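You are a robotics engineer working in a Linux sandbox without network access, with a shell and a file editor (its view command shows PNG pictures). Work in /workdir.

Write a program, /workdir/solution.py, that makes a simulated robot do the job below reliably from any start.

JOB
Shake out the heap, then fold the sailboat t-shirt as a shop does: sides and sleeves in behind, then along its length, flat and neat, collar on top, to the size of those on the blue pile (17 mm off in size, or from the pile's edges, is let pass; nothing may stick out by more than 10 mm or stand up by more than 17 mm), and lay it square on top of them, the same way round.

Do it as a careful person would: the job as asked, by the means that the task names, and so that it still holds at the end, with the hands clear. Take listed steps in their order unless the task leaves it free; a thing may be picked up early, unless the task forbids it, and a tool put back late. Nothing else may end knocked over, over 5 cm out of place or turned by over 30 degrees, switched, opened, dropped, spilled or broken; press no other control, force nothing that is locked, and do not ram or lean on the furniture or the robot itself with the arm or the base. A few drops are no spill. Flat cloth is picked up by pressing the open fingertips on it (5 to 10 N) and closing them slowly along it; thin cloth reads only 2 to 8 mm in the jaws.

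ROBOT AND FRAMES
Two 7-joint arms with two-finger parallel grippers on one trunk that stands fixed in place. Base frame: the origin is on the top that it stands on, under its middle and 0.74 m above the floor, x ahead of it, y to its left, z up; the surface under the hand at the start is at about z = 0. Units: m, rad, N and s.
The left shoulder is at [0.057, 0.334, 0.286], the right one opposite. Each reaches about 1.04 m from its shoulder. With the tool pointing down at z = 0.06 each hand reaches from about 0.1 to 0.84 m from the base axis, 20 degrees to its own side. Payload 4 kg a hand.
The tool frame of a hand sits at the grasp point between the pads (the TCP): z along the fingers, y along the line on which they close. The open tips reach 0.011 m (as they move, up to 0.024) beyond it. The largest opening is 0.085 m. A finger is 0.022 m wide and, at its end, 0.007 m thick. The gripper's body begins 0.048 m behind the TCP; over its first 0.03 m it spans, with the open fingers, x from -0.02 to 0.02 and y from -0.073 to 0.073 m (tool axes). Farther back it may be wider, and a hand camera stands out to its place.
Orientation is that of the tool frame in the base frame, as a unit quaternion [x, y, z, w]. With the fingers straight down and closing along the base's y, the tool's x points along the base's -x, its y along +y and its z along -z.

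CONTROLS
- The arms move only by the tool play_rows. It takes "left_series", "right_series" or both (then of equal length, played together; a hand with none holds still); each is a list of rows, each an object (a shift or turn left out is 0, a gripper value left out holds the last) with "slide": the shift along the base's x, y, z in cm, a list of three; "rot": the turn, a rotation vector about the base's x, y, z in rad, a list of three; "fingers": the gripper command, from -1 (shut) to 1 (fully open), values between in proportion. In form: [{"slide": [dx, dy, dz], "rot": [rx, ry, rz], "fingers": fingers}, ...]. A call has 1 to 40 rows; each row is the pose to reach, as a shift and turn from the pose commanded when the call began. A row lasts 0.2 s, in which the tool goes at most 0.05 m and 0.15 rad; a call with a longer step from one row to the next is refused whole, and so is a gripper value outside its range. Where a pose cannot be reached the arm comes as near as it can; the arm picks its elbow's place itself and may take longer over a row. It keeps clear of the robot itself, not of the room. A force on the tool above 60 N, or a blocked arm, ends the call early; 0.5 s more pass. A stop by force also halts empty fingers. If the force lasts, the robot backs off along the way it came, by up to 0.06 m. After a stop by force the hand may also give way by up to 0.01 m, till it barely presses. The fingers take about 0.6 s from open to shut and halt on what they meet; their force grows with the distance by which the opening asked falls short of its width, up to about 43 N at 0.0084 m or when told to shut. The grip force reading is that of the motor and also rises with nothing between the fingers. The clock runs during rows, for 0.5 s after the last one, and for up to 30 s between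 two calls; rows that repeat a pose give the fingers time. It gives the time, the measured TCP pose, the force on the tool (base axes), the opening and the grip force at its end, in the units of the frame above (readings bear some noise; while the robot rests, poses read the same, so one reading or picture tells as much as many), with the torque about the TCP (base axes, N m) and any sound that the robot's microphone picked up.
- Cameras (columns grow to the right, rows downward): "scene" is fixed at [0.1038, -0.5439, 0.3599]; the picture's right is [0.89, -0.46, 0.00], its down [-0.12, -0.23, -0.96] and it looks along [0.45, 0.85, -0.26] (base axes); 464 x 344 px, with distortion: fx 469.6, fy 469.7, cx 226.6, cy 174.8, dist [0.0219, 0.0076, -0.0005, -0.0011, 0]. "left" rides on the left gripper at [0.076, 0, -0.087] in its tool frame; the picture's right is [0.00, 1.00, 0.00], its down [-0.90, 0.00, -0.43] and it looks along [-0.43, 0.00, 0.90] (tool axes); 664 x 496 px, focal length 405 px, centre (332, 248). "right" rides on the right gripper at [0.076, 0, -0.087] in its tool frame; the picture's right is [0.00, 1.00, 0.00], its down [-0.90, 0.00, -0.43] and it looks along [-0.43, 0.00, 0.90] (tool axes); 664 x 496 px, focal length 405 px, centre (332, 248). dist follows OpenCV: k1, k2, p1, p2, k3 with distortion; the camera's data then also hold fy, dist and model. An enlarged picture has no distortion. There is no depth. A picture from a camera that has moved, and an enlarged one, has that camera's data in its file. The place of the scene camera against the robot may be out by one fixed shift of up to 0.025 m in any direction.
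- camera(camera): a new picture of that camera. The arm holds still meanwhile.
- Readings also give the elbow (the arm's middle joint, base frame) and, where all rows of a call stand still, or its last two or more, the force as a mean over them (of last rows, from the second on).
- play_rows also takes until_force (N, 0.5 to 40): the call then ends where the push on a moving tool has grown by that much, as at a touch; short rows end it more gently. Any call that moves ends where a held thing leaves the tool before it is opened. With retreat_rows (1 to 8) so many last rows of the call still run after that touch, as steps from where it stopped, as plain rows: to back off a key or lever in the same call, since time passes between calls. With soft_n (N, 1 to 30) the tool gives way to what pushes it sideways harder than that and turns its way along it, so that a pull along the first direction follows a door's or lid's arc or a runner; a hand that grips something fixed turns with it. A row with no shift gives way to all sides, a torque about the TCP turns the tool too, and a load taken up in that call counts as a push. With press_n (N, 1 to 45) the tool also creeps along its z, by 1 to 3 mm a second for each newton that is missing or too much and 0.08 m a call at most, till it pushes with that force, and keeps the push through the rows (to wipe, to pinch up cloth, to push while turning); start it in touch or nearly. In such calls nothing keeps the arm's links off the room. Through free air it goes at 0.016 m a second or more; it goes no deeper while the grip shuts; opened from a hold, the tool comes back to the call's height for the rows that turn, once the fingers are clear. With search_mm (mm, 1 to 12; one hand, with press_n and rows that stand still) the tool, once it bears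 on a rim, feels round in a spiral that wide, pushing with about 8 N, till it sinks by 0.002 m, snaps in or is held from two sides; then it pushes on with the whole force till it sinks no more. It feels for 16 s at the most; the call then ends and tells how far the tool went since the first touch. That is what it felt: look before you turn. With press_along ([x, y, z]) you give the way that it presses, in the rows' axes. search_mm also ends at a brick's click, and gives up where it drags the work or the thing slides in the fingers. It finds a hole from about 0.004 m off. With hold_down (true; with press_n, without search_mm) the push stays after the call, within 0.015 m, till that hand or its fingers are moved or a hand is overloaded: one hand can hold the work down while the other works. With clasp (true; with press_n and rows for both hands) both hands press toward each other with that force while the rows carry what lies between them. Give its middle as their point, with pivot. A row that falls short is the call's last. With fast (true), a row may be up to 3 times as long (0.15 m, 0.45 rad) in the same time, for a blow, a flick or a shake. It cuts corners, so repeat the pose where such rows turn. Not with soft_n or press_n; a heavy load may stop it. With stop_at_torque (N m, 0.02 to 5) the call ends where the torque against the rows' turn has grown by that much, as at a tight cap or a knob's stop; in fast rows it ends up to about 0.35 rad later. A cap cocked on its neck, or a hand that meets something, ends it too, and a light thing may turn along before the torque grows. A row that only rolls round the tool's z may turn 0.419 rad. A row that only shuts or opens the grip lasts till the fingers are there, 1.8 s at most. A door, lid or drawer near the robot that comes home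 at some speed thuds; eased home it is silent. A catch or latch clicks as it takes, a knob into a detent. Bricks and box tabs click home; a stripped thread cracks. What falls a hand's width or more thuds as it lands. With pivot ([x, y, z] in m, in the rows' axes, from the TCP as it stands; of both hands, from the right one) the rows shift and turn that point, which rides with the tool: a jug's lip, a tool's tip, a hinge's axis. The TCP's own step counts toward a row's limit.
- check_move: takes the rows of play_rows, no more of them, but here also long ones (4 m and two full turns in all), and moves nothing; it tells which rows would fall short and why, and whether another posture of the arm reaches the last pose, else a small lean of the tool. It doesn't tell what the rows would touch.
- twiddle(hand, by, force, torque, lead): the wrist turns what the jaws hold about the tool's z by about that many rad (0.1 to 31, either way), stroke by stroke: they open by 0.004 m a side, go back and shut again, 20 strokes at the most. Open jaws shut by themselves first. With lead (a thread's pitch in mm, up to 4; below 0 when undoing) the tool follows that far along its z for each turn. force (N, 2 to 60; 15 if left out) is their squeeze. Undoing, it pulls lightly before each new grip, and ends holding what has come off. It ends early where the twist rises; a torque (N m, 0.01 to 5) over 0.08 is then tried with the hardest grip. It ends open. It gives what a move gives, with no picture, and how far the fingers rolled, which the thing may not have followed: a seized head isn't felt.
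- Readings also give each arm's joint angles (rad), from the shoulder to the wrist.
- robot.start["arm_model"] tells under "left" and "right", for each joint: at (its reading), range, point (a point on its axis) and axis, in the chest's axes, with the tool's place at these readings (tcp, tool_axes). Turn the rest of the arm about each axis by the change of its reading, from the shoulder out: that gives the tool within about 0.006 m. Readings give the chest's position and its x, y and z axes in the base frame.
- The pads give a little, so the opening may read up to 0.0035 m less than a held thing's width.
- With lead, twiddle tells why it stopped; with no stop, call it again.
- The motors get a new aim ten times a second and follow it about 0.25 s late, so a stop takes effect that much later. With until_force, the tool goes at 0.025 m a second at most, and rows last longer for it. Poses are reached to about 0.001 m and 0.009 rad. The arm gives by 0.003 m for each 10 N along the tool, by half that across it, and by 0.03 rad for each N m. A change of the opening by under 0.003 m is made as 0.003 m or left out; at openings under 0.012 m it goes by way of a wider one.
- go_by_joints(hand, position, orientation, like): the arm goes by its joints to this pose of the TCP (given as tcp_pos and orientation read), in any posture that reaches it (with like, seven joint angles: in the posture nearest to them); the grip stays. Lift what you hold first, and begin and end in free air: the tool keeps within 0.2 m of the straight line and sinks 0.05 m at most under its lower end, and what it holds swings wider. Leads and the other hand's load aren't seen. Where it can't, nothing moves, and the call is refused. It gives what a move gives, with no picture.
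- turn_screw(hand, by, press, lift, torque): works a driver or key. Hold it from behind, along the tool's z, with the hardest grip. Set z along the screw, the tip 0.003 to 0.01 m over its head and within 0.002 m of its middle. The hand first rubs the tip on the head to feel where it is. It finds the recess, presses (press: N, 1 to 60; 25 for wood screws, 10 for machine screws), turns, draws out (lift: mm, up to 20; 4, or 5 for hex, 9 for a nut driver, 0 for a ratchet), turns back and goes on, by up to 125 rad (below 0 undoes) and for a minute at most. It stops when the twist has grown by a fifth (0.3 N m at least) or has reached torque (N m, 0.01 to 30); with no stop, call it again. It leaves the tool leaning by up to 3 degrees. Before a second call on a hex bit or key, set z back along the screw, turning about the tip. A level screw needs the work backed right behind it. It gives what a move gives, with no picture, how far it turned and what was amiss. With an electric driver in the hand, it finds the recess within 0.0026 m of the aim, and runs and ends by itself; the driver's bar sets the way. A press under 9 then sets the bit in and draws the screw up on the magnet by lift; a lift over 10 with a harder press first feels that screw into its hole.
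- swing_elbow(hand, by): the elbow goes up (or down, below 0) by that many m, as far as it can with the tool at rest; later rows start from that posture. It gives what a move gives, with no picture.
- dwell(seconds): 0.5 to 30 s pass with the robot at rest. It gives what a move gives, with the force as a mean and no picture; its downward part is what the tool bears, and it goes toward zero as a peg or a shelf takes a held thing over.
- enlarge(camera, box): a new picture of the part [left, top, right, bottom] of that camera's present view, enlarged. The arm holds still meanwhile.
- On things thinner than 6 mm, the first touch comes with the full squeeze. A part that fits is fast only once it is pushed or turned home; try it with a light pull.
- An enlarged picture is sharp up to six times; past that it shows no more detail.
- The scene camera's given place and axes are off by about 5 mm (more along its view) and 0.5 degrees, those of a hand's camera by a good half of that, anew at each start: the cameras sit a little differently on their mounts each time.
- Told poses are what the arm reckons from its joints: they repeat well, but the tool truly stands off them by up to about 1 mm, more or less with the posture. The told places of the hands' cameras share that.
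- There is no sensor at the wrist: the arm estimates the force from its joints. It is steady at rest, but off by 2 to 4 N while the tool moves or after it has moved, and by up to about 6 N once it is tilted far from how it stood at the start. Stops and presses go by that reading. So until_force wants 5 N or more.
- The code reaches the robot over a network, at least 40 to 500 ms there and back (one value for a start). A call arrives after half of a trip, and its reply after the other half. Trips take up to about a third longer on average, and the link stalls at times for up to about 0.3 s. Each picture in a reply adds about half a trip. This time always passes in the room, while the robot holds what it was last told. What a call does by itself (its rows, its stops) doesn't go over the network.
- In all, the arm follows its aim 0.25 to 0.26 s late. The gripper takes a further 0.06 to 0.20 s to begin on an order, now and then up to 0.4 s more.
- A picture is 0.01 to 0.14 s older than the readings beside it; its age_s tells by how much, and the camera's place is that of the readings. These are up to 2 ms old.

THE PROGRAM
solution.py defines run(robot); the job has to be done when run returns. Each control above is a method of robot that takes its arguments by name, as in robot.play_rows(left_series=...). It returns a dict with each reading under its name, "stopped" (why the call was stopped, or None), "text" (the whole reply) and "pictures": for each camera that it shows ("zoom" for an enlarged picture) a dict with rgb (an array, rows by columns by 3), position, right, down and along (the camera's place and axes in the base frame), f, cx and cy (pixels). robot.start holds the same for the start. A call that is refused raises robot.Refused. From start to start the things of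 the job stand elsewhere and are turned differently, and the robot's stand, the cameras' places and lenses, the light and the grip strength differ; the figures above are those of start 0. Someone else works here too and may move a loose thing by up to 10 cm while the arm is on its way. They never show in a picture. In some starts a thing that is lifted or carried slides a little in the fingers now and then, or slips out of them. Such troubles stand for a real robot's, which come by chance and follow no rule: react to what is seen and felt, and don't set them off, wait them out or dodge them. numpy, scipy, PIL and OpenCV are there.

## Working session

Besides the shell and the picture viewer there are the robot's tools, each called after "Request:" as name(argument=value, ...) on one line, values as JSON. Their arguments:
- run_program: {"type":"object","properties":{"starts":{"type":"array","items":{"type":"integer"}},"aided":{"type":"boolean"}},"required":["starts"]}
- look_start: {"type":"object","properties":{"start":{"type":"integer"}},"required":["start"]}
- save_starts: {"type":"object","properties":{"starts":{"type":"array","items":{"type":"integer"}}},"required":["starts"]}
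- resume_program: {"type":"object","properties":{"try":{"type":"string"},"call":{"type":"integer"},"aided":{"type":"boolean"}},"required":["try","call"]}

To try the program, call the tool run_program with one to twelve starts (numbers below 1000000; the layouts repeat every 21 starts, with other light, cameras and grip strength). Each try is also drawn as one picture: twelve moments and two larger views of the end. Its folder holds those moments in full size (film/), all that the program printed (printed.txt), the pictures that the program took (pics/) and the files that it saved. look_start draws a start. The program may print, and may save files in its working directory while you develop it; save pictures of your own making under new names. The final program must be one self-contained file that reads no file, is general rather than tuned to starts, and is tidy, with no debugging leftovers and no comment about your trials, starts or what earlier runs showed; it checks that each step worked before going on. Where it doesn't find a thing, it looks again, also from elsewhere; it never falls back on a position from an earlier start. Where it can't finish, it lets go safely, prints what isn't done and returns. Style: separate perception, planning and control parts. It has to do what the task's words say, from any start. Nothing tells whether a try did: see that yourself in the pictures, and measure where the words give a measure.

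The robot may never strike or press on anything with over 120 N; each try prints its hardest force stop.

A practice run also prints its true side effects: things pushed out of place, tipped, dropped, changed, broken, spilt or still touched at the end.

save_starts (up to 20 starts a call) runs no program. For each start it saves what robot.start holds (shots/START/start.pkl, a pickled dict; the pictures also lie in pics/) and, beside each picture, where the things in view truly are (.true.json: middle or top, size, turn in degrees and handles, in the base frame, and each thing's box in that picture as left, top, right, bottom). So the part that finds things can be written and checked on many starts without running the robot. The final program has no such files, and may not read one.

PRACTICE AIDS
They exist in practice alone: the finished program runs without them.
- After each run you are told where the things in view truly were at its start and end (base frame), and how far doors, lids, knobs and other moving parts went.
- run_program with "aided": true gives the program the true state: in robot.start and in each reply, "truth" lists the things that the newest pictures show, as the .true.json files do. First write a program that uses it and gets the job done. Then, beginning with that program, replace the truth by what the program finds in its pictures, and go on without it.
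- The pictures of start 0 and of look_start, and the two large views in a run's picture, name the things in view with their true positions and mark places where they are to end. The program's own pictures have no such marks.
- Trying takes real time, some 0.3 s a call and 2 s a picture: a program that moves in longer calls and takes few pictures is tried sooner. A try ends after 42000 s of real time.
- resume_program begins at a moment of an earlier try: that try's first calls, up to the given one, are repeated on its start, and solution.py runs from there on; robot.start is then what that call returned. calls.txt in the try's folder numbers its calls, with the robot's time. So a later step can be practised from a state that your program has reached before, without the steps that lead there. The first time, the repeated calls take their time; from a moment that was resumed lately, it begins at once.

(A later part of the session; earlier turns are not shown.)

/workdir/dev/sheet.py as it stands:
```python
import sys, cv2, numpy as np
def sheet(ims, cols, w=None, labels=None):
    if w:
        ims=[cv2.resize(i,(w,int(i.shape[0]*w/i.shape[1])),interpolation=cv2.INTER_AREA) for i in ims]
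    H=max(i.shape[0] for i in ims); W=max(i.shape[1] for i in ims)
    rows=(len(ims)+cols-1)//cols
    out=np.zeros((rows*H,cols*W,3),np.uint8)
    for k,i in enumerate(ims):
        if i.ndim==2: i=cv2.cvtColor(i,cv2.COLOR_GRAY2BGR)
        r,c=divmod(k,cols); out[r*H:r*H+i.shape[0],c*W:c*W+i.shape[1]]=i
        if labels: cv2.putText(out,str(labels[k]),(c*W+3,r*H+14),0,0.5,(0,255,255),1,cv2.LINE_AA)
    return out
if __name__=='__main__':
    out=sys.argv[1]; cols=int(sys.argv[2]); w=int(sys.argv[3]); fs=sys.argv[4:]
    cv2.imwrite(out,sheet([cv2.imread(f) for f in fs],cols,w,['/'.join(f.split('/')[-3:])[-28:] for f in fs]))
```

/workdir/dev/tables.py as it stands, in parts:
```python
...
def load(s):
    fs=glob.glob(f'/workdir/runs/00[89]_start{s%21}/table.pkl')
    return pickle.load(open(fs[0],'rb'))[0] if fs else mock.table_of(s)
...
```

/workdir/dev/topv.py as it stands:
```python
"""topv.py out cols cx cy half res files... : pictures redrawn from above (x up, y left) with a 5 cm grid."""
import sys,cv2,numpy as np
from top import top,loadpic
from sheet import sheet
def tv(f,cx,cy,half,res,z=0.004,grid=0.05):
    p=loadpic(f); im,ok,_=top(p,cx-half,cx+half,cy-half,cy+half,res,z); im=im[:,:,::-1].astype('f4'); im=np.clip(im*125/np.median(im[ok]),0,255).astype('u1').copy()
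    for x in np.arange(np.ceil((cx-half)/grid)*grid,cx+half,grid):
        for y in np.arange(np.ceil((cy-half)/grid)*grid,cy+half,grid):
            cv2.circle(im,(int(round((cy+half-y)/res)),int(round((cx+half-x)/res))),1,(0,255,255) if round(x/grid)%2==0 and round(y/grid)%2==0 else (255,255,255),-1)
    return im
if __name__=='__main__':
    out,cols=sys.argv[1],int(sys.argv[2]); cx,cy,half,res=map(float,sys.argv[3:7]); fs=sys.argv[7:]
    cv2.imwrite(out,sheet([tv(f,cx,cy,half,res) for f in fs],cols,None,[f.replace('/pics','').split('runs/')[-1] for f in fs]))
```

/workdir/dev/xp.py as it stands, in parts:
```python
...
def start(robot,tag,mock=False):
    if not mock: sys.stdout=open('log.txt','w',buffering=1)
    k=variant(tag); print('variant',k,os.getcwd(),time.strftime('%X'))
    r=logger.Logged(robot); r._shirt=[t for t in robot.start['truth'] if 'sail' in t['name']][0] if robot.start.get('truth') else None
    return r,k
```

View /workdir/view/a.png

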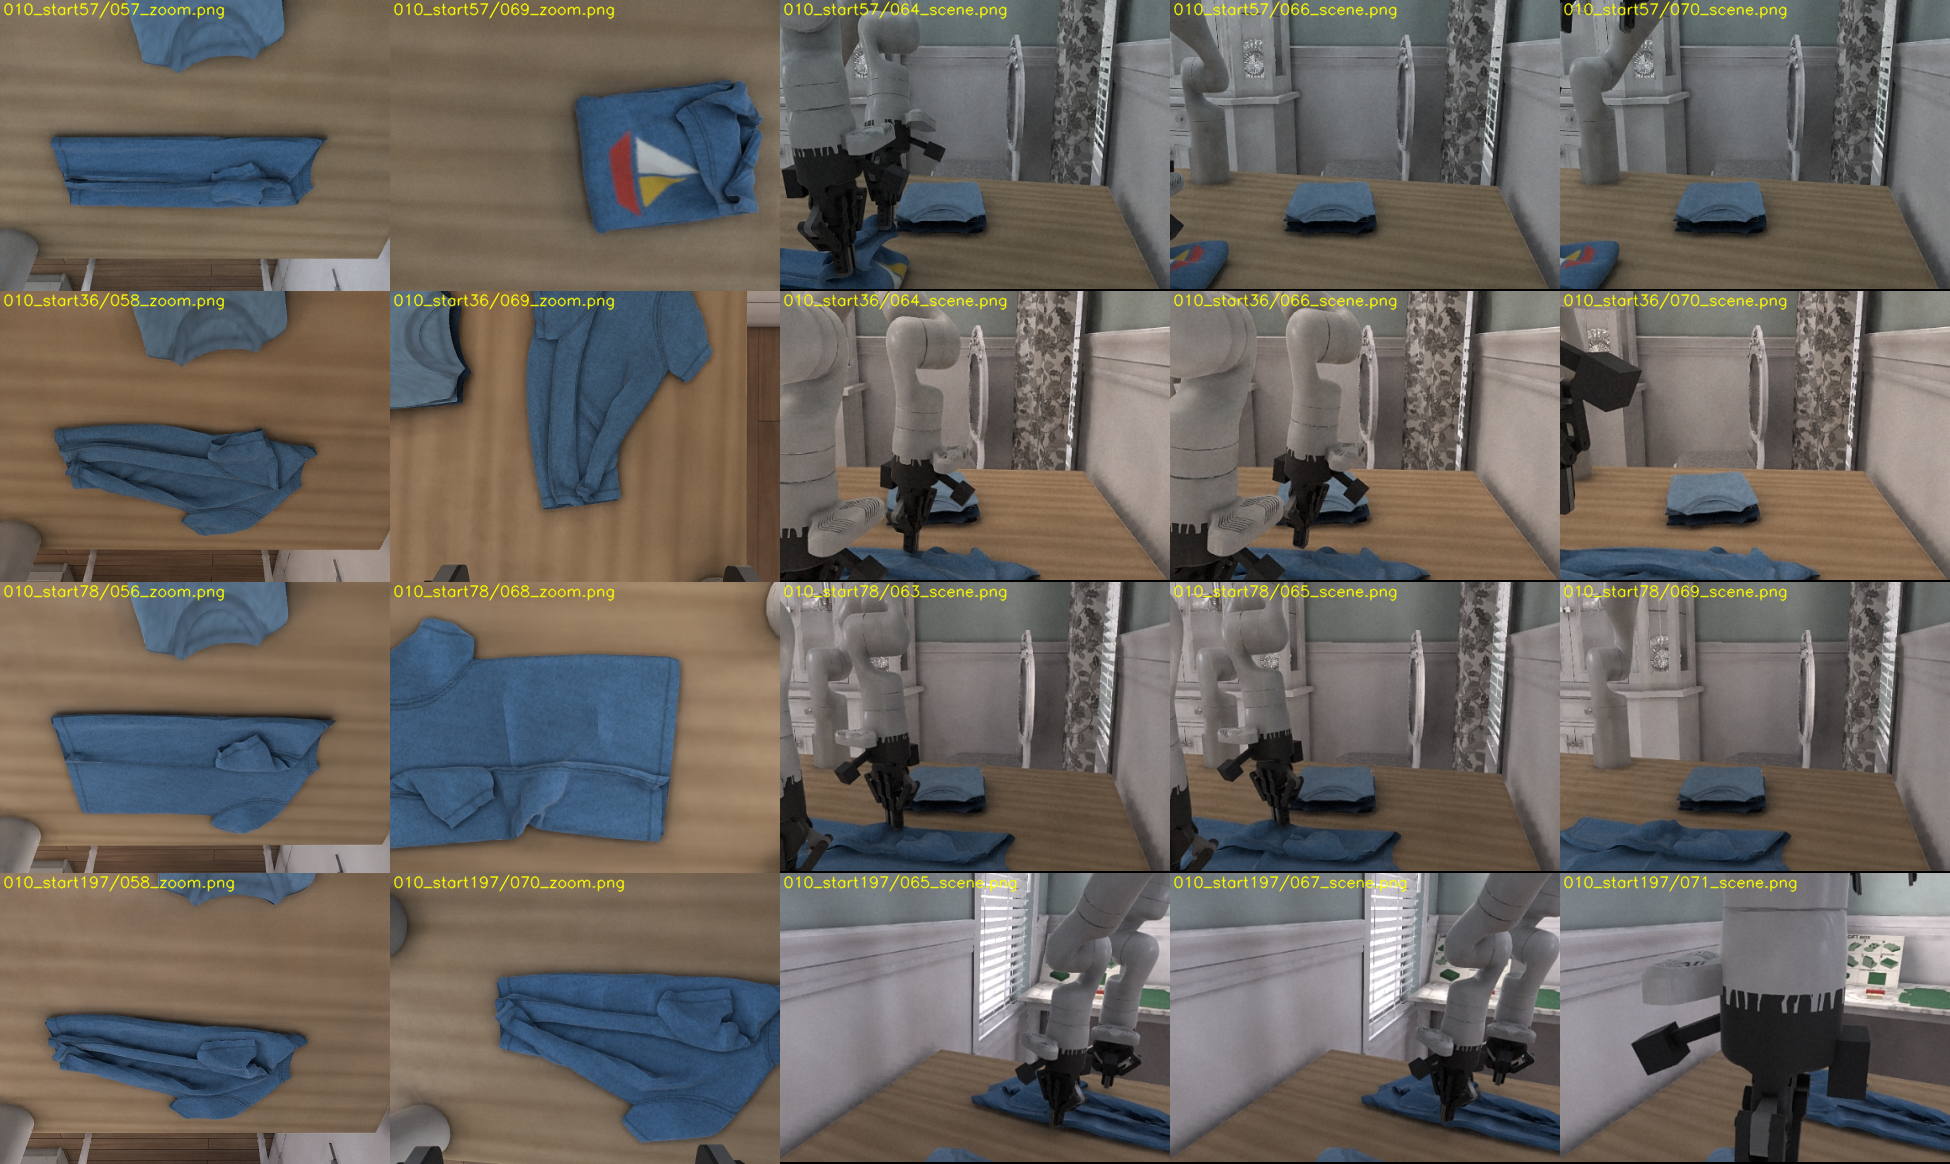

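```bash
cd /workdir/dev && python - <<'EOF'
import glob,cv2,sheet,re,ast,numpy as np
from topv import tv
ims=[];lab=[]
for r in ('010_start57','010_start36','010_start78','010_start197','010_start134','010_start99'):
    z=sorted(glob.glob(f'../runs/{r}/pics/*zoom.png'))
    st=[ast.literal_eval(l.split(' ',2)[2]) for l in open(f'../runs/{r}/log.txt') if l.startswith('STATE')]
    print(r,[(s['centre'][2],s['own_corners'][2:]) for s in st[2:4]])
    for k,(cx,cy) in ((1,(0.56,-0.31)),(2,(0.56,-0.08))):
        im=tv(z[k],cx,cy,0.11,0.0005)
        for p in st[k+1]['own_corners'][2:]: cv2.circle(im,(int((cy+0.11-p[1])/0.0005),int((cx+0.11-p[0])/0.0005)),5,(0,0,255),2)
        ims.append(im); lab.append(r)
cv2.imwrite('../view/a.png',sheet.sheet(ims,4,None,lab))
EOF
```

```text
010_start57 [(0.005, [[0.522, 0.03, 0.007], [0.515, -0.3, 0.001]]), (0.007, [[0.521, -0.136, 0.026], [0.514, -0.3, 0.001]])]
010_start36 [(0.004, [[0.53, 0.023, 0.006], [0.514, -0.295, 0.001]]), (0.007, [[0.547, -0.074, 0.015], [0.512, -0.294, 0.001]])]
010_start78 [(0.005, [[0.513, 0.019, 0.003], [0.519, -0.29, 0.001]]), (0.006, [[0.528, -0.098, 0.011], [0.518, -0.289, 0.001]])]
010_start197 [(0.004, [[0.514, 0.011, 0.006], [0.506, -0.307, 0.001]]), (0.007, [[0.557, -0.127, 0.012], [0.505, -0.305, 0.001]])]
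010_start134 [(0.005, [[0.526, 0.009, 0.004], [0.516, -0.284, 0.001]]), (0.007, [[0.535, -0.095, 0.023], [0.516, -0.284, 0.001]])]
010_start99 [(0.004, [[0.561, 0.025, 0.001], [0.52, -0.302, 0.001]]), (0.006, [[0.551, -0.12, 0.01], [0.52, -0.302, 0.001]])]
```

View /workdir/view/a.png

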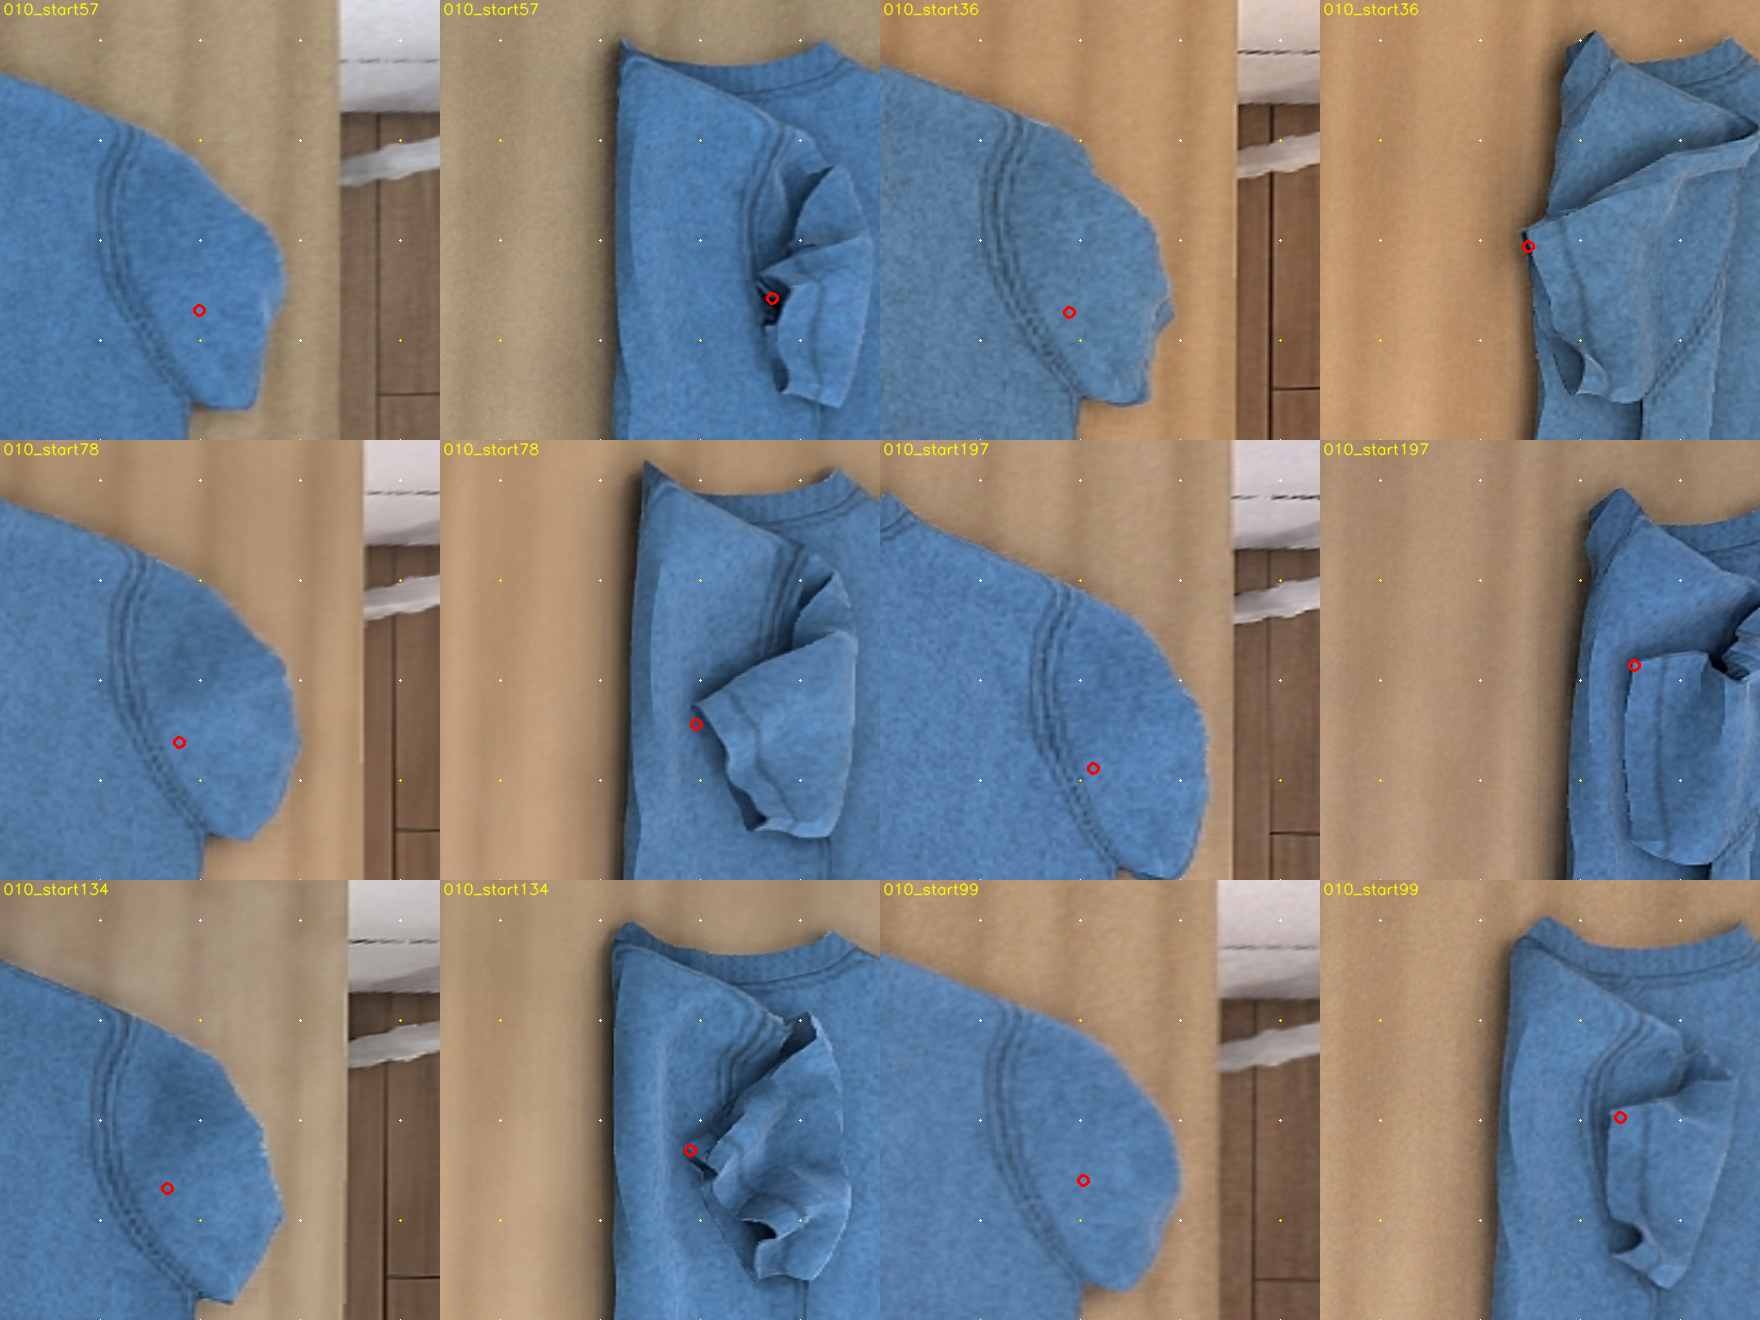

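```bash
cd /workdir/dev && for r in ../runs/007_start29 ../runs/007_start50 ../runs/007_start8; do ls $r/pics | grep png | tr '\n' ' '; echo; grep -h "^STATE" $r/log.txt | sed -E "s/'corners'.*'top_z'/top/" | cut -c1-260; done; sed -n 1,66p exp1.py | cut -c1-220
```

```text
000_left.png 000_right.png 000_scene.png 002_left.png 003_right.png 006_left.png 007_right.png 015_scene.png 017_scene.png 021_zoom.png 029_scene.png 033_scene.png 036_zoom.png 
STATE start {'centre': [0.635, -0.042, 0.032], top: 0.111, 'own_corners': [[0.71, -0.067, 0.001], [0.64, -0.047, 0.001], [0.626, 0.069, 0.001], [0.657, -0.133, 0.001]], 'lies_open': 0.21, 'neck': [0.566, 0.011, 0.005]}
STATE hung {'centre': [0.486, -0.15, 0.258], top: 0.352, 'own_corners': [[0.575, -0.278, 0.091], [0.508, -0.008, 0.105], [0.471, 0.072, 0.334], [0.466, -0.319, 0.321]], 'lies_open': 0.27, 'neck': [0.472, -0.141, 0.219]}
STATE laid {'centre': [0.536, -0.15, 0.01], top: 0.038, 'own_corners': [[0.356, -0.293, 0.01], [0.387, 0.0, 0.005], [0.601, 0.069, 0.02], [0.598, -0.317, 0.01]], 'lies_open': 0.54, 'neck': [0.497, -0.139, 0.006]}
STATE lay1 {'centre': [0.541, -0.154, 0.009], top: 0.04, 'own_corners': [[0.356, -0.293, 0.01], [0.392, -0.001, 0.005], [0.626, 0.062, 0.005], [0.589, -0.32, 0.014]], 'lies_open': 0.58, 'neck': [0.497, -0.142, 0.006]}
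STATE hemhung {'centre': [0.596, -0.131, 0.272], top: 0.486, 'own_corners': [[0.554, -0.284, 0.476], [0.552, 0.016, 0.475], [0.566, 0.03, 0.15], [0.579, -0.316, 0.146]], 'lies_open': 0.22, 'neck': [0.637, -0.126, 0.08]}
STATE laid hem {'centre': [0.514, -0.127, 0.005], top: 0.033, 'own_corners': [[0.292, -0.281, 0.022], [0.291, 0.012, 0.023], [0.58, 0.043, 0.001], [0.603, -0.307, 0.001]], 'lies_open': 0.92, 'neck': [0.716, -0.116, 0.002]}
STATE after hem {'centre': [0.515, -0.127, 0.005], top: 0.032, 'own_corners': [[0.29, -0.289, 0.011], [0.286, 0.019, 0.012], [0.58, 0.043, 0.001], [0.603, -0.307, 0.001]], 'lies_open': 0.92, 'neck': [0.716, -0.116, 0.002]}
000_left.png 000_right.png 000_scene.png 002_left.png 003_right.png 006_left.png 007_right.png 016_scene.png 018_scene.png 022_zoom.png 030_scene.png 
STATE start {'centre': [0.635, -0.042, 0.032], top: 0.111, 'own_corners': [[0.71, -0.067, 0.001], [0.64, -0.047, 0.001], [0.626, 0.069, 0.001], [0.657, -0.133, 0.001]], 'lies_open': 0.21, 'neck': [0.566, 0.011, 0.005]}
STATE hung {'centre': [0.485, -0.15, 0.253], top: 0.356, 'own_corners': [[0.544, -0.287, 0.073], [0.495, -0.003, 0.086], [0.47, 0.071, 0.339], [0.467, -0.318, 0.321]], 'lies_open': 0.24, 'neck': [0.477, -0.141, 0.218]}
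STATE laid {'centre': [0.449, -0.15, 0.013], top: 0.045, 'own_corners': [[0.578, -0.3, 0.002], [0.564, 0.011, 0.004], [0.45, 0.07, 0.027], [0.448, -0.317, 0.011]], 'lies_open': 0.46, 'neck': [0.403, -0.143, 0.002]}
STATE lay1 {'centre': [0.453, -0.154, 0.012], top: 0.039, 'own_corners': [[0.579, -0.301, 0.002], [0.562, 0.01, 0.004], [0.461, 0.063, 0.01], [0.439, -0.321, 0.017]], 'lies_open': 0.47, 'neck': [0.403, -0.144, 0.002]}
STATE hemhung {'centre': [0.573, -0.125, 0.243], top: 0.474, 'own_corners': [[0.559, -0.285, 0.465], [0.561, 0.019, 0.465], [0.612, 0.024, 0.135], [0.622, -0.315, 0.121]], 'lies_open': 0.15, 'neck': [0.584, -0.112, 0.042]}
000_left.png 000_right.png 000_scene.png 002_left.png 003_right.png 006_left.png 007_right.png 016_scene.png 018_scene.png 022_zoom.png 030_scene.png 034_scene.png 038_zoom.png 
STATE start {'centre': [0.635, -0.042, 0.032], top: 0.111, 'own_corners': [[0.71, -0.067, 0.001], [0.64, -0.047, 0.001], [0.626, 0.069, 0.001], [0.657, -0.133, 0.001]], 'lies_open': 0.21, 'neck': [0.566, 0.011, 0.005]}
STATE hung {'centre': [0.489, -0.149, 0.257], top: 0.353, 'own_corners': [[0.559, -0.286, 0.082], [0.531, 0.004, 0.098], [0.47, 0.07, 0.333], [0.465, -0.318, 0.321]], 'lies_open': 0.28, 'neck': [0.473, -0.14, 0.218]}
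STATE laid {'centre': [0.533, -0.149, 0.009], top: 0.04, 'own_corners': [[0.354, -0.298, 0.002], [0.376, 0.011, 0.006], [0.601, 0.069, 0.02], [0.597, -0.317, 0.01]], 'lies_open': 0.57, 'neck': [0.497, -0.138, 0.006]}
STATE lay1 {'centre': [0.537, -0.149, 0.009], top: 0.038, 'own_corners': [[0.356, -0.299, 0.002], [0.376, 0.011, 0.006], [0.619, 0.064, 0.004], [0.591, -0.316, 0.015]], 'lies_open': 0.6, 'neck': [0.497, -0.137, 0.006]}
STATE hemhung {'centre': [0.545, -0.13, 0.245], top: 0.476, 'own_corners': [[0.552, -0.289, 0.473], [0.558, 0.02, 0.465], [0.506, 0.05, 0.129], [0.502, -0.313, 0.125]], 'lies_open': 0.14, 'neck': [0.526, -0.124, 0.051]}
STATE laid hem {'centre': [0.509, -0.131, 0.004], top: 0.031, 'own_corners': [[0.29, -0.289, 0.021], [0.289, 0.02, 0.01], [0.594, 0.043, 0.007], [0.594, -0.322, 0.001]], 'lies_open': 0.95, 'neck': [0.706, -0.126, 0.002]}
STATE after hem {'centre': [0.509, -0.131, 0.004], top: 0.03, 'own_corners': [[0.281, -0.292, 0.004], [0.29, 0.018, 0.008], [0.594, 0.043, 0.007], [0.594, -0.322, 0.001]], 'lies_open': 0.96, 'neck': [0.706, -0.126, 0.002]}
from xp import *
V=[dict(lay=1,second=['hem']),dict(lay=1,second=['sh']),dict(lay=1,second=['flip']),dict(lay=1,second=['hem','sh2']),
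   dict(lay=-1,second=['hem']),dict(lay=-1,second=[],fling=1),dict(lay=-1,second=['hem'],back=1),dict(lay=1,second=['collar']),
   dict(lay=1,second=['hem'],roll=1),dict(lay=1,second=['hem'],fast=1),dict(lay=1,second=['sh'],wide=1),dict(lay=1,second=['hem'],edge=1)]
def run(robot,mock=None):
    r,k=start(robot,'e1',mock is not None); k=k if mock is None else mock; v=V[k%12]; print(v)
    job=Job(r); a=job.arms
    views=job.survey(); job.space.pile=find_pile(views,0.031) or true_pile(r)
    print('pile',job.space.pile and vars(job.space.pile)); t=state(r,'start')
    s2,s3=np.array(t['own_corners'][2][:2]),np.array(t['own_corners'][3][:2])
    ang=bearing(s3-s2)-np.arctan2(-0.161,0.125); R=np.array([along(ang),left_of(along(ang))])
    gl,gr=s2+np.array([0,-0.014])@R,s3+np.array([0.010,-0.002])@R
    cy=-0.135; X=np.array([1.0,0]); d=v['lay']
    x0,x1=(0.27,0.60) if d>0 else (0.66,0.37)
    def at(x,half,z,lean=0.0): return [pose([x,cy+half],z,np.pi/2,[lean,0]),pose([x,cy-half],z,-np.pi/2,[lean,0])]
    half=0.195
    g=[pose(gl,0.004,np.radians(132)+ang),pose(gr,0.004,ang-np.radians(5))]
    knots=[g,[raised(p,0.16) for p in g],at(0.47,half,0.33)]
    move={h:np.array([kn[i] for kn in knots]) for i,h in enumerate(HANDS)}
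    grab(job,move); a.follow({h:p[1:] for h,p in move.items()},0.045)
    def go(*knots,step=0.045,turn=0.14): a.follow({h:np.array([kn[i] for kn in knots]) for i,h in enumerate(HANDS)},step,turn)
    shake(job,X); r.camera(camera='scene'); state(r,'hung')
    if v.get('fling'):
        go(at(0.66,half,0.30,-0.3)); go(at(0.52,half,0.16)); go(at(0.40,half,0.11),at(0.33,half,0.05),at(0.36,half,0.015),step=0.14,turn=0.4)
    elif v.get('back'):
        go(at(0.66,half,0.30,-0.3),at(0.40,half,0.11),at(0.36,half,0.10),at(0.45,half,0.015))
    elif v.get('roll'):
        go(at(x0,half,0.30),at(x1,half,0.02,-0.0)); go(at(x1,half,0.10,0.0)); go(at(x1+0.09,half,0.06,-0.3),at(x1+0.07,half,0.015,-0.2),step=0.14,turn=0.4)
    else:
        go(at(x0,half,0.30,0 if d>0 else -0.3),at(x1,half,0.012))
    r.camera(camera='scene'); state(r,'laid'); a.release(HANDS,0.04)
    c=overhead(job,r,'lay1',[0.47,cy])
    for op in v['second']:
        t=r.shirt(); C=np.array(t['own_corners'])[:,:2]; neck=np.array(t['neck'][:2])
        if op=='hem':
            pts=sorted(C[:2],key=lambda p:-p[1]); out=unit(pts[0]-pts[1]); w=np.linalg.norm(pts[0]-pts[1])
            hs=[bearing(out),bearing(-out)]
            if v.get('edge'): hs=[0.0,0.0]
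            g=[pose(p,0.004,h) for p,h in zip(pts,hs)]; half=max(w/2,0.138); L=0.42
            # the face ends down: it looks towards -x whichever way the shirt lay first
            dd=-1
            def at2(x,z,lean): return [pose([x,cy+half],z,0 if v.get('edge') else np.pi/2,[lean,0]),pose([x,cy-half],z,0 if v.get('edge') else -np.pi/2,[lean,0])]
            grab(job,{h:p[None] for h,p in zip(HANDS,g)},0.04)
            go([raised(p,0.05) for p in g],at2(0.47,0.30,0),at2(0.56,0.47,-0.6))
            shake(job,X); r.camera(camera='scene'); state(r,'hemhung')
            go(at2(0.73,0.44,-0.85)); go(at2(0.29,0.012,0.06),**(dict(step=0.09,turn=0.3) if v.get('fast') else {}))
        elif op in('sh','sh2','flip'):
            across=unit(C[2]-C[3]); across*=np.sign(across[1]); fwd=-left_of(across)
            half=0.125 if v.get('wide') else 0.088
            mid=neck+fwd*(-0.018 if op=='sh2' else 0.018+(0.012 if v.get('wide') else 0))
            g=[pose(mid+half*across,0.006,bearing(across)),pose(mid-half*across,0.006,bearing(-across))]
            grab(job,{h:p[None] for h,p in zip(HANDS,g)},0.04)
            if op=='flip':
                line=(C[2,0]+C[3,0])/2; rad=line-mid[0]
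                go(*[at(line-rad*np.cos(q),half,0.012+rad*np.sin(q)*0.9,-0.3*q/np.pi) for q in np.linspace(0,np.pi,7)[1:-1]],at(line+rad+0.02,half,0.012,-0.4))
            else:
                go([raised(p,0.05) for p in g],at(0.47,half,0.30),at(0.42,half,0.44,-0.35))
                shake(job,X); r.camera(camera='scene'); state(r,'shhung')
                go(at(0.25,half,0.41,0),at(0.69,half,0.012,-0.2))
        elif op=='collar':
            line=(C[2,0]+C[3,0])/2; p=neck+[0.012,0]; rad=line-p[0]
            move={'right':np.array([pose(p,0.006,np.pi/2)]+[pose([line-rad*np.cos(q),p[1]],0.012+rad*np.sin(q)*0.9,np.pi/2,[-0.3*q/np.pi,0]) for q in np.linspace(0,np.pi,7)[1:-1]]+[pose([line+rad+0.01,p[1]],0.012,np.pi/2
            grab(job,move,0.04); a.follow({'right':move['right'][1:]})
        r.camera(camera='scene'); state(r,'laid '+op); a.release(['right'] if op=='collar' else HANDS,0.04)
        c=overhead(job,r,'after '+op,[0.48,cy])
    print('done',time.strftime('%X'))
```

```bash
cd /workdir/dev && python - <<'EOF'
import glob,cv2,sheet
fs=[]
for r in sorted(glob.glob('../runs/007_*')):
    z=sorted(glob.glob(f'{r}/pics/*zoom.png')); 
    if not z: continue
    v=[l for l in open(r+'/log.txt') if l.startswith("{'lay")][0].strip(); print(r,v,len(z))
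    fs+=z[1:]
fs+=['../runs/007_start29/pics/029_scene.png','../runs/007_start8/pics/030_scene.png','../runs/007_start50/pics/030_scene.png']
cv2.imwrite('../view/a.png',sheet.sheet([cv2.imread(f) for f in fs],4,460,[f[8:].replace('/pics','') for f in fs]))
EOF
```

```text
../runs/007_start12 {'lay': 1, 'second': ['sh'], 'wide': 1} 2
../runs/007_start29 {'lay': 1, 'second': ['hem'], 'edge': 1} 2
../runs/007_start33 {'lay': 1, 'second': ['sh']} 2
../runs/007_start50 {'lay': -1, 'second': ['hem'], 'back': 1} 1
../runs/007_start54 {'lay': 1, 'second': ['collar']} 2
../runs/007_start71 {'lay': 1, 'second': ['hem'], 'fast': 1} 2
../runs/007_start75 {'lay': 1, 'second': ['hem', 'sh2']} 2
../runs/007_start8 {'lay': 1, 'second': ['hem']} 2
```

View /workdir/view/a.png

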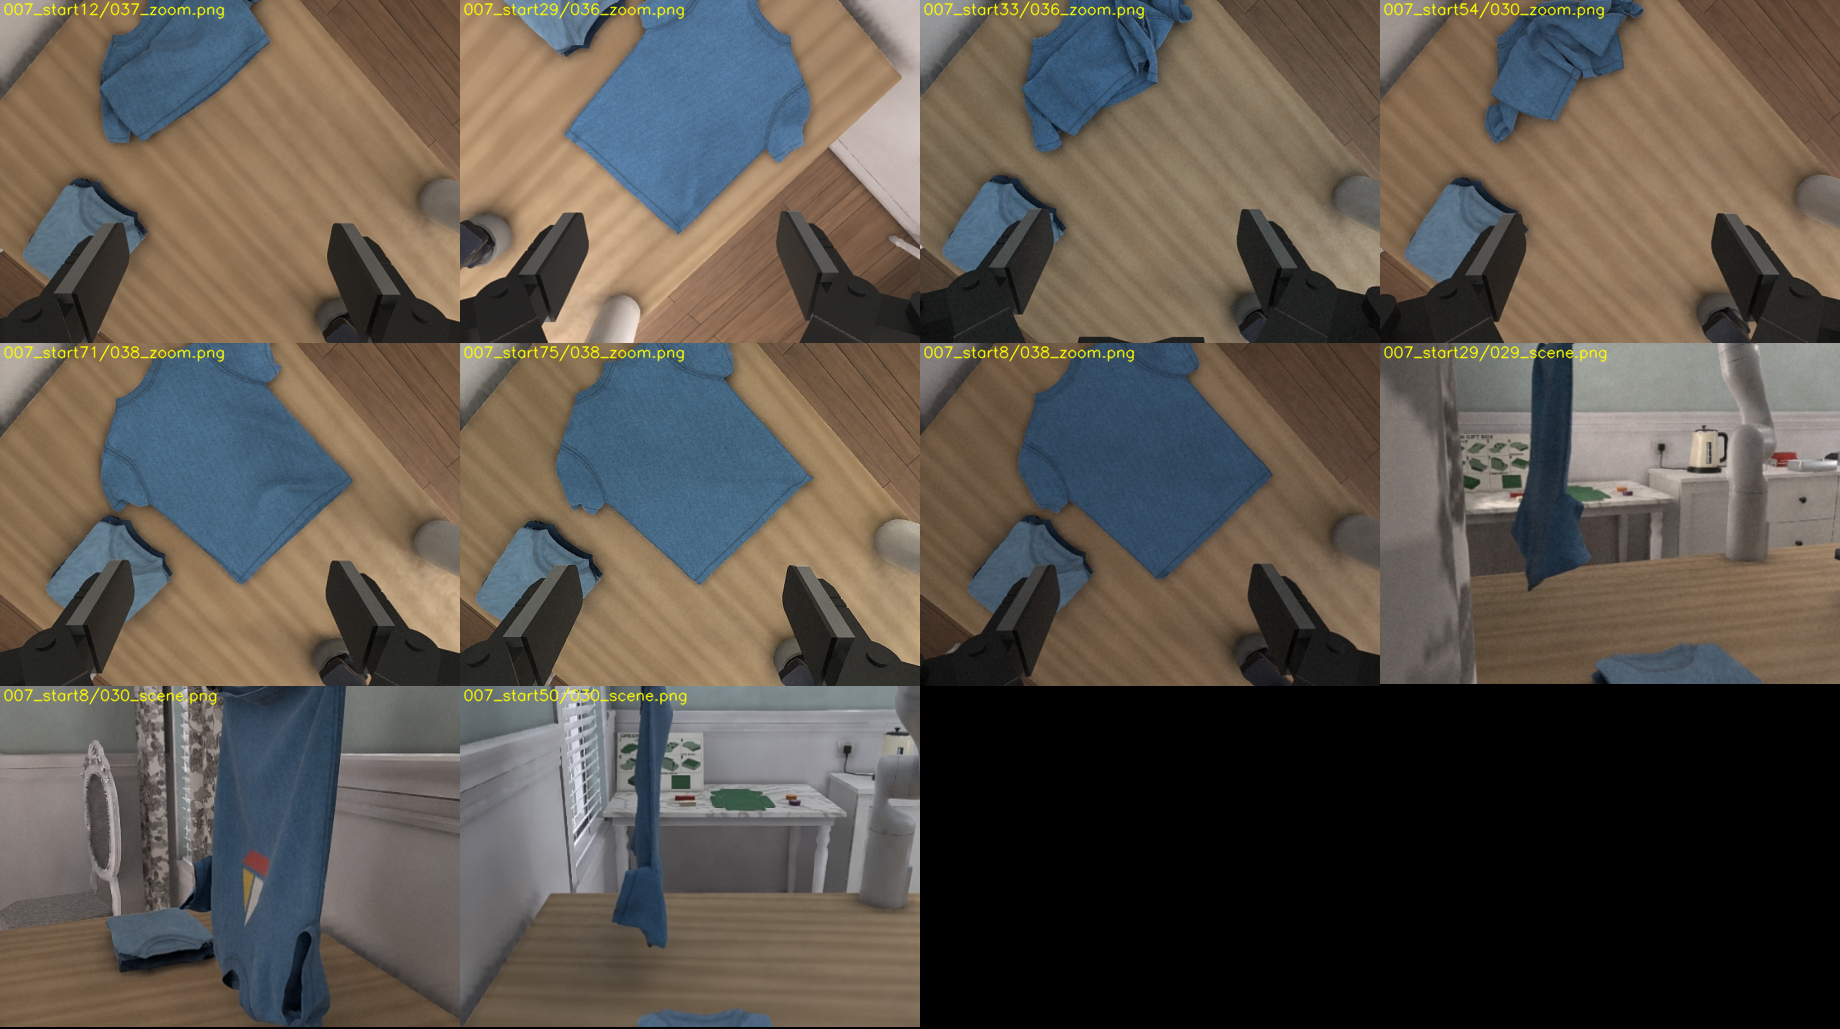

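```bash
cd /workdir/dev && python - <<'EOF'
import glob,cv2,sheet
fs=['../runs/007_start50/pics/022_zoom.png','../runs/007_start50/pics/016_scene.png','../runs/007_start50/pics/018_scene.png','../runs/007_start8/pics/022_zoom.png','../runs/007_start8/pics/016_scene.png','../runs/007_start75/pics/016_scene.png']
cv2.imwrite('../view/a.png',sheet.sheet([cv2.imread(f) for f in fs],3,600,[f[8:].replace('/pics','') for f in fs]))
EOF
grep -v "^STATE" ../runs/010_start57/log.txt | cut -c1-100 | awk '{print}' | sed -E 's/ l:.*//; s/ r:.*//' | grep "^#" | awk '{printf "%s %s %s %s | ", $1,$3,$(NF-1),$NF}' | fold -w 220
```

```text
#1 n=11 real=10 t=3.7 | #2 n=0 real=2 t=None | #3 n=0 real=2 t=None | #4 n=11 real=9 t=7.2 | #5 n=0 real=2 t=None | #6 n=0 real=2 t=None | #7 n=14 real=12 t=11.5 | #8 n=2 real=30 t=12.6 | #9 n=14 real=587 t=22.7 | #10 n=
18 real=197 t=26.9 | #11 n=10 real=131 t=29.6 | #12 n=14 real=171 t=33.1 | #13 n=5 real=74 t=35.0 | #14 n=8 real=15 t=37.4 | #15 n=0 real=1 t=None | #16 n=8 real=9 t=40.9 | #17 n=2 real=37 t=42.6 | #18 n=10 real=121 t=46
.4 | #19 n=20 real=166 t=51.2 | #20 n=10 real=84 t=53.8 | #21 n=19 real=151 t=58.2 | #22 n=5 real=37 t=59.8 | #23 n=12 real=9 t=62.9 | #24 n=0 real=1 t=None | #25 n=8 real=7 t=65.5 | #26 n=2 real=17 t=66.4 | #27 n=10 rea
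l=155 t=70.2 | #28 n=6 real=81 t=72.1 | #29 n=0 real=7 t=None | #30 n=6 real=69 t=74.0 | #31 n=0 real=7 t=None | #32 n=5 real=51 t=75.8 | #33 n=8 real=28 t=79.0 | #34 n=0 real=1 t=None | #35 n=9 real=9 t=82.3 | #36 n=2 r
eal=35 t=84.0 | #37 n=10 real=167 t=87.8 | #38 n=6 real=77 t=89.7 | #39 n=0 real=3 t=None | #40 n=5 real=70 t=91.4 | #41 n=0 real=4 t=None | #42 n=5 real=59 t=93.2 | #43 n=8 real=8 t=95.9 | #44 n=0 real=1 t=None | #45 n=
9 real=9 t=98.8 | #46 n=2 real=20 t=99.9 | #47 n=10 real=338 t=109.1 | #48 n=11 real=127 t=112.0 | #49 n=0 real=4 t=None | #50 n=9 real=124 t=114.4 | #51 n=0 real=4 t=None | #52 n=5 real=84 t=116.3 | #53 n=7 real=34 t=11
9.2 | #54 n=0 real=1 t=None | #55 n=0 real=1 t=None | #56 n=9 real=8 t=122.2 | #57 n=2 real=30 t=123.2 | #58 n=10 real=498 t=132.0 | #59 n=22 real=220 t=137.0 | #60 n=0 real=3 t=None | #61 n=11 real=105 t=140.2 | #62 n=0
 real=3 t=None | #63 n=5 real=41 t=142.0 | #64 n=9 real=18 t=145.5 | #65 n=0 real=1 t=None | #66 n=0 real=1 t=None | 
```

View /workdir/view/a.png

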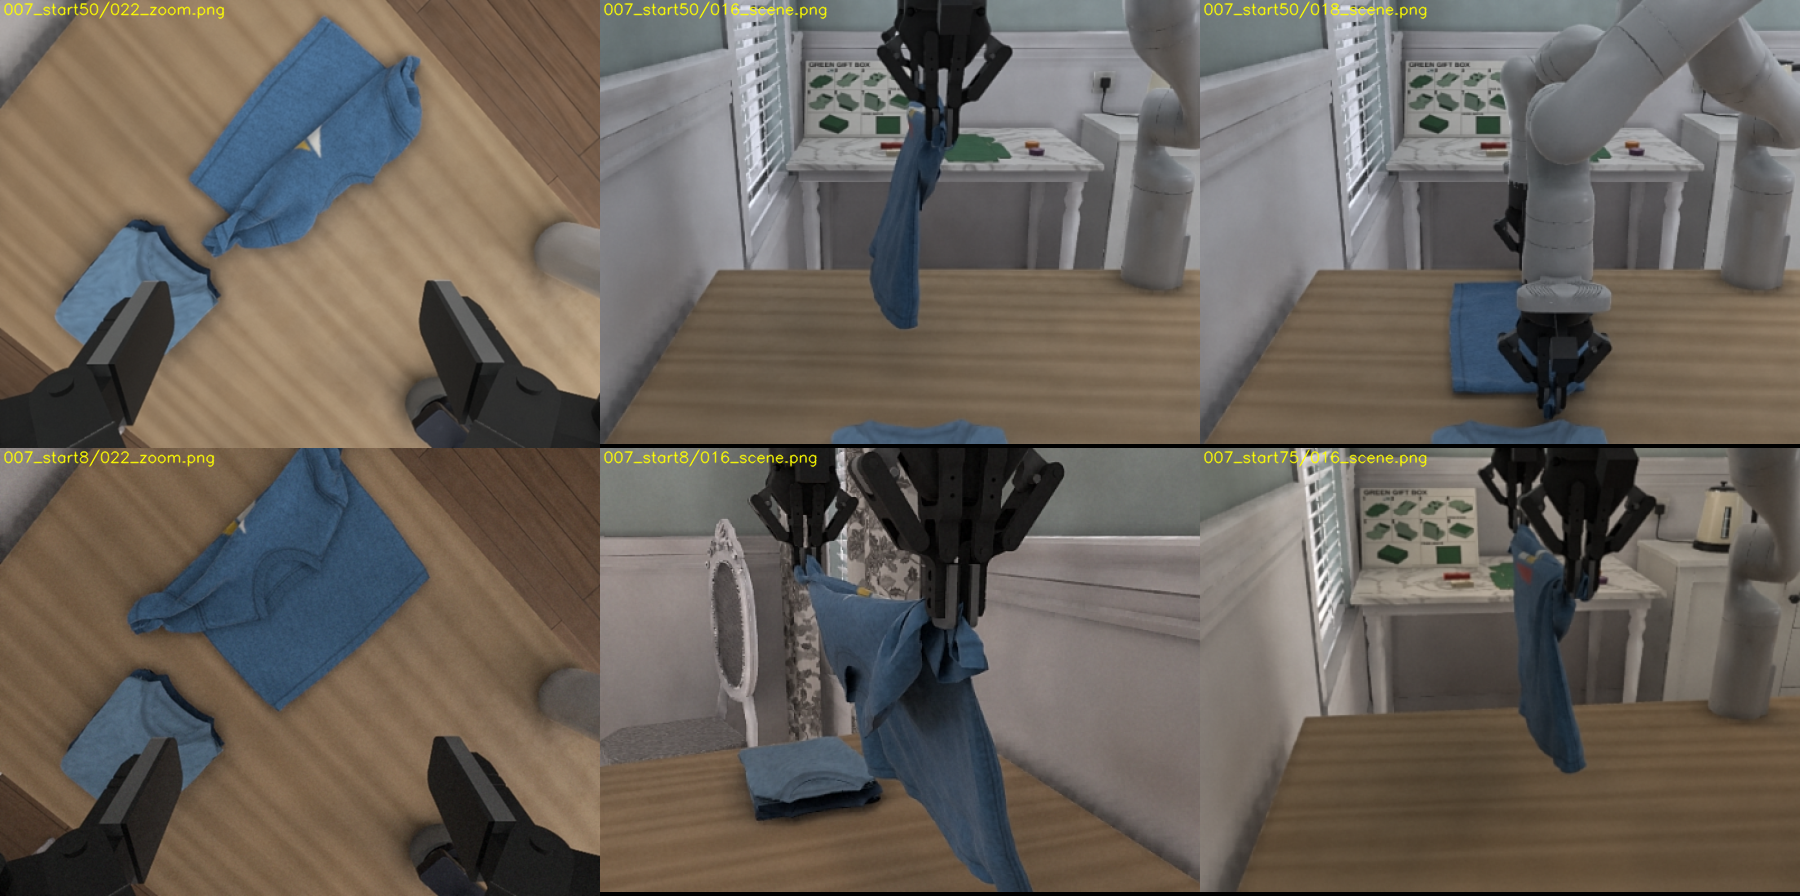

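```bash
cd /workdir && grep -h -i -A4 "check_move\|swing" runs/00[345]*/printed.txt runs/00[345]*/log.txt 2>/dev/null | cut -c1-420 | head -30; grep -h "!!" runs/010*/log.txt | sed -E 's/.*real=[0-9]+//' | cut -c1-700 | head -6; python - <<'EOF'
import pickle
s=pickle.load(open('/workdir/shots/8/start.pkl','rb')); print(s.keys()); print(s['arm_model']['left'])
EOF
```

```text
 t=136.7 l:[0.193, -0.02, 0.072] w=0.0021 g=38.4 F=[1.2, -1.8, 0.7] q=[0.9, 0.5, -0.2, 2.3, -0.5, 0.1, -1.6] e=[0.18, 0.18, 0.66] r:[0.167, -0.153, 0.069] w=0.0029 g=34.7 F=[-1.3, -1.1, -0.6] q=[1.0, 1.3, -1.5, 2.5, 1.1, 1.8, -1.8] e=[0.28, 0.01, 0.4] !! right hand out of reach, approached as far as the arm can: row 11 (row 11: the arm would meet the other arm; short by 0.005 m and 0.052 rad)
 t=154.1 l:[0.546, 0.068, 0.215] w=0.0000 g=21.2 F=[-0.9, -0.1, -0.2] q=[0.4, 0.5, -0.1, 1.5, -0.0, 1.0, -1.0] e=[0.26, 0.25, 0.65] r:[0.619, -0.054, 0.218] w=0.0035 g=27.8 F=[-0.3, 0.5, -0.9] q=[0.5, 0.8, 0.1, 0.9, -0.1, 1.4, 0.1] e=[0.34, -0.18, 0.57] !! stopped in row 11 (left hand): the held thing left the tool; the commanded pose is now the measured one
 t=155.0 l:[0.222, -0.042, 0.122] w=0.0000 g=24.7 F=[2.4, 0.3, -0.3] q=[0.9, 0.6, -0.8, 2.0, 1.1, 1.0, 0.8] e=[0.22, 0.15, 0.63] r:[0.241, -0.164, 0.123] w=0.0035 g=27.0 F=[-0.1, -0.5, -0.2] q=[0.9, 0.2, 0.5, 2.4, -0.5, 0.6, -0.0] e=[0.12, -0.26, 0.7] !! stopped in row 5 (left hand): the held thing left the tool; the commanded pose is now the measured one
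 t=84.0 l:[0.223, -0.147, 0.092] w=0.0851 g=0.1 F=[1.0, 1.0, -0.5] q=[1.2, 1.3, -0.4, 0.6, 0.4, 2.0, 0.2] e=[0.22, -0.04, 0.42] r:[0.539, -0.19, 0.096] w=0.0849 g=0.0 F=[3.3, -1.2, -1.0] q=[-0.0, 0.8, 0.2, 1.7, -1.1, 1.1, -0.6] e=[0.37, -0.35, 0.57] !! left hand out of reach, approached as far as the arm can: row 1 (row 1: the arm would meet the other arm; short by 0.008 m and 0.0 rad)
 t=68.3 l:[0.221, 0.042, 0.112] w=0.0406 g=0.1 F=[0.1, 2.8, -0.1] q=[0.5, 0.5, -0.7, 2.2, 0.4, 0.7, 0.1] e=[0.23, 0.25, 0.66] r:[0.5, 0.043, 0.104] w=0.0402 g=0.1 F=[-0.9, -0.5, 0.9] q=[1.1, 0.9, 0.8, 1.3, -0.6, 1.2, -1.9] e=[0.22, -0.04, 0.54] !! left hand out of reach, approached as far as the arm can: row 8 (row 8: the arm would meet the other arm; short by 0.038 m and 0.052 rad)
 t=117.8 l:[0.234, -0.063, 0.061] w=0.0044 g=19.2 F=[1.2, 0.7, -1.4] q=[0.8, 0.6, -0.4, 2.1, 0.9, 0.3, -1.9] e=[0.23, 0.16, 0.63] r:[0.24, -0.186, 0.063] w=0.0000 g=16.7 F=[0.9, 1.0, 0.3] q=[0.3, 0.5, -0.3, 2.4, 0.1, 0.4, -0.7] e=[0.23, -0.28, 0.66] !! stopped in row 3 (right hand): the held thing left the tool; the commanded pose is now the measured one
dict_keys(['stopped', 'text', 't', 'left_tcp_pos', 'left_orientation', 'left_ft_force', 'left_wrist_torque', 'left_gripper_width', 'left_gripper_force', 'left_joint angles', 'left_elbow', 'right_tcp_pos', 'right_orientation', 'right_ft_force', 'right_wrist_torque', 'right_gripper_width', 'right_gripper_force', 'right_joint angles', 'right_elbow', 'chest position', 'chest axes', 'pictures', 'arm_model'])
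{'at': [-0.04311, 0.196, -0.49148, 1.54497, 0.0932, 1.42436, 2.68816], 'range': [[-3.05433, 3.05433], [-2.19911, 2.19911], [-3.05433, 3.05433], [0.03491, 2.53073], [-3.05433, 3.05433], [-2.04204, 2.04204], [-3.05433, 3.05433]], 'point': [[0.06, 0.33, -0.1283], [0.0598, 0.3354, 0.0], [0.1004, 0.3435, 0.2064], [0.1387, 0.3395, 0.4133], [0.3213, 0.2434, 0.3834], [0.4154, 0.1973, 0.3679], [0.4152, 0.1972, 0.2005]], 'axis': [[0.0, 0.0, -1.0], [-0.0431, 0.9991, 0.0], [0.1946, 0.0084, 0.9809], [0.4244, 0.9008, -0.0919], [0.8891, -0.4338, -0.1463], [0.4385, 0.8987, 0.0002], [-0.0003, 0.0004, -1.0]], 'slides': [False, False, False, False, False, False, False], 'tcp': [0.4152, 0.1972, 0.0584], 'tool_axes': [[-1.0, 0.0005, 0.0003], [0.0005, 1.0, 0.0004], [-0.0003, 0.0004, -1.0]]}
```

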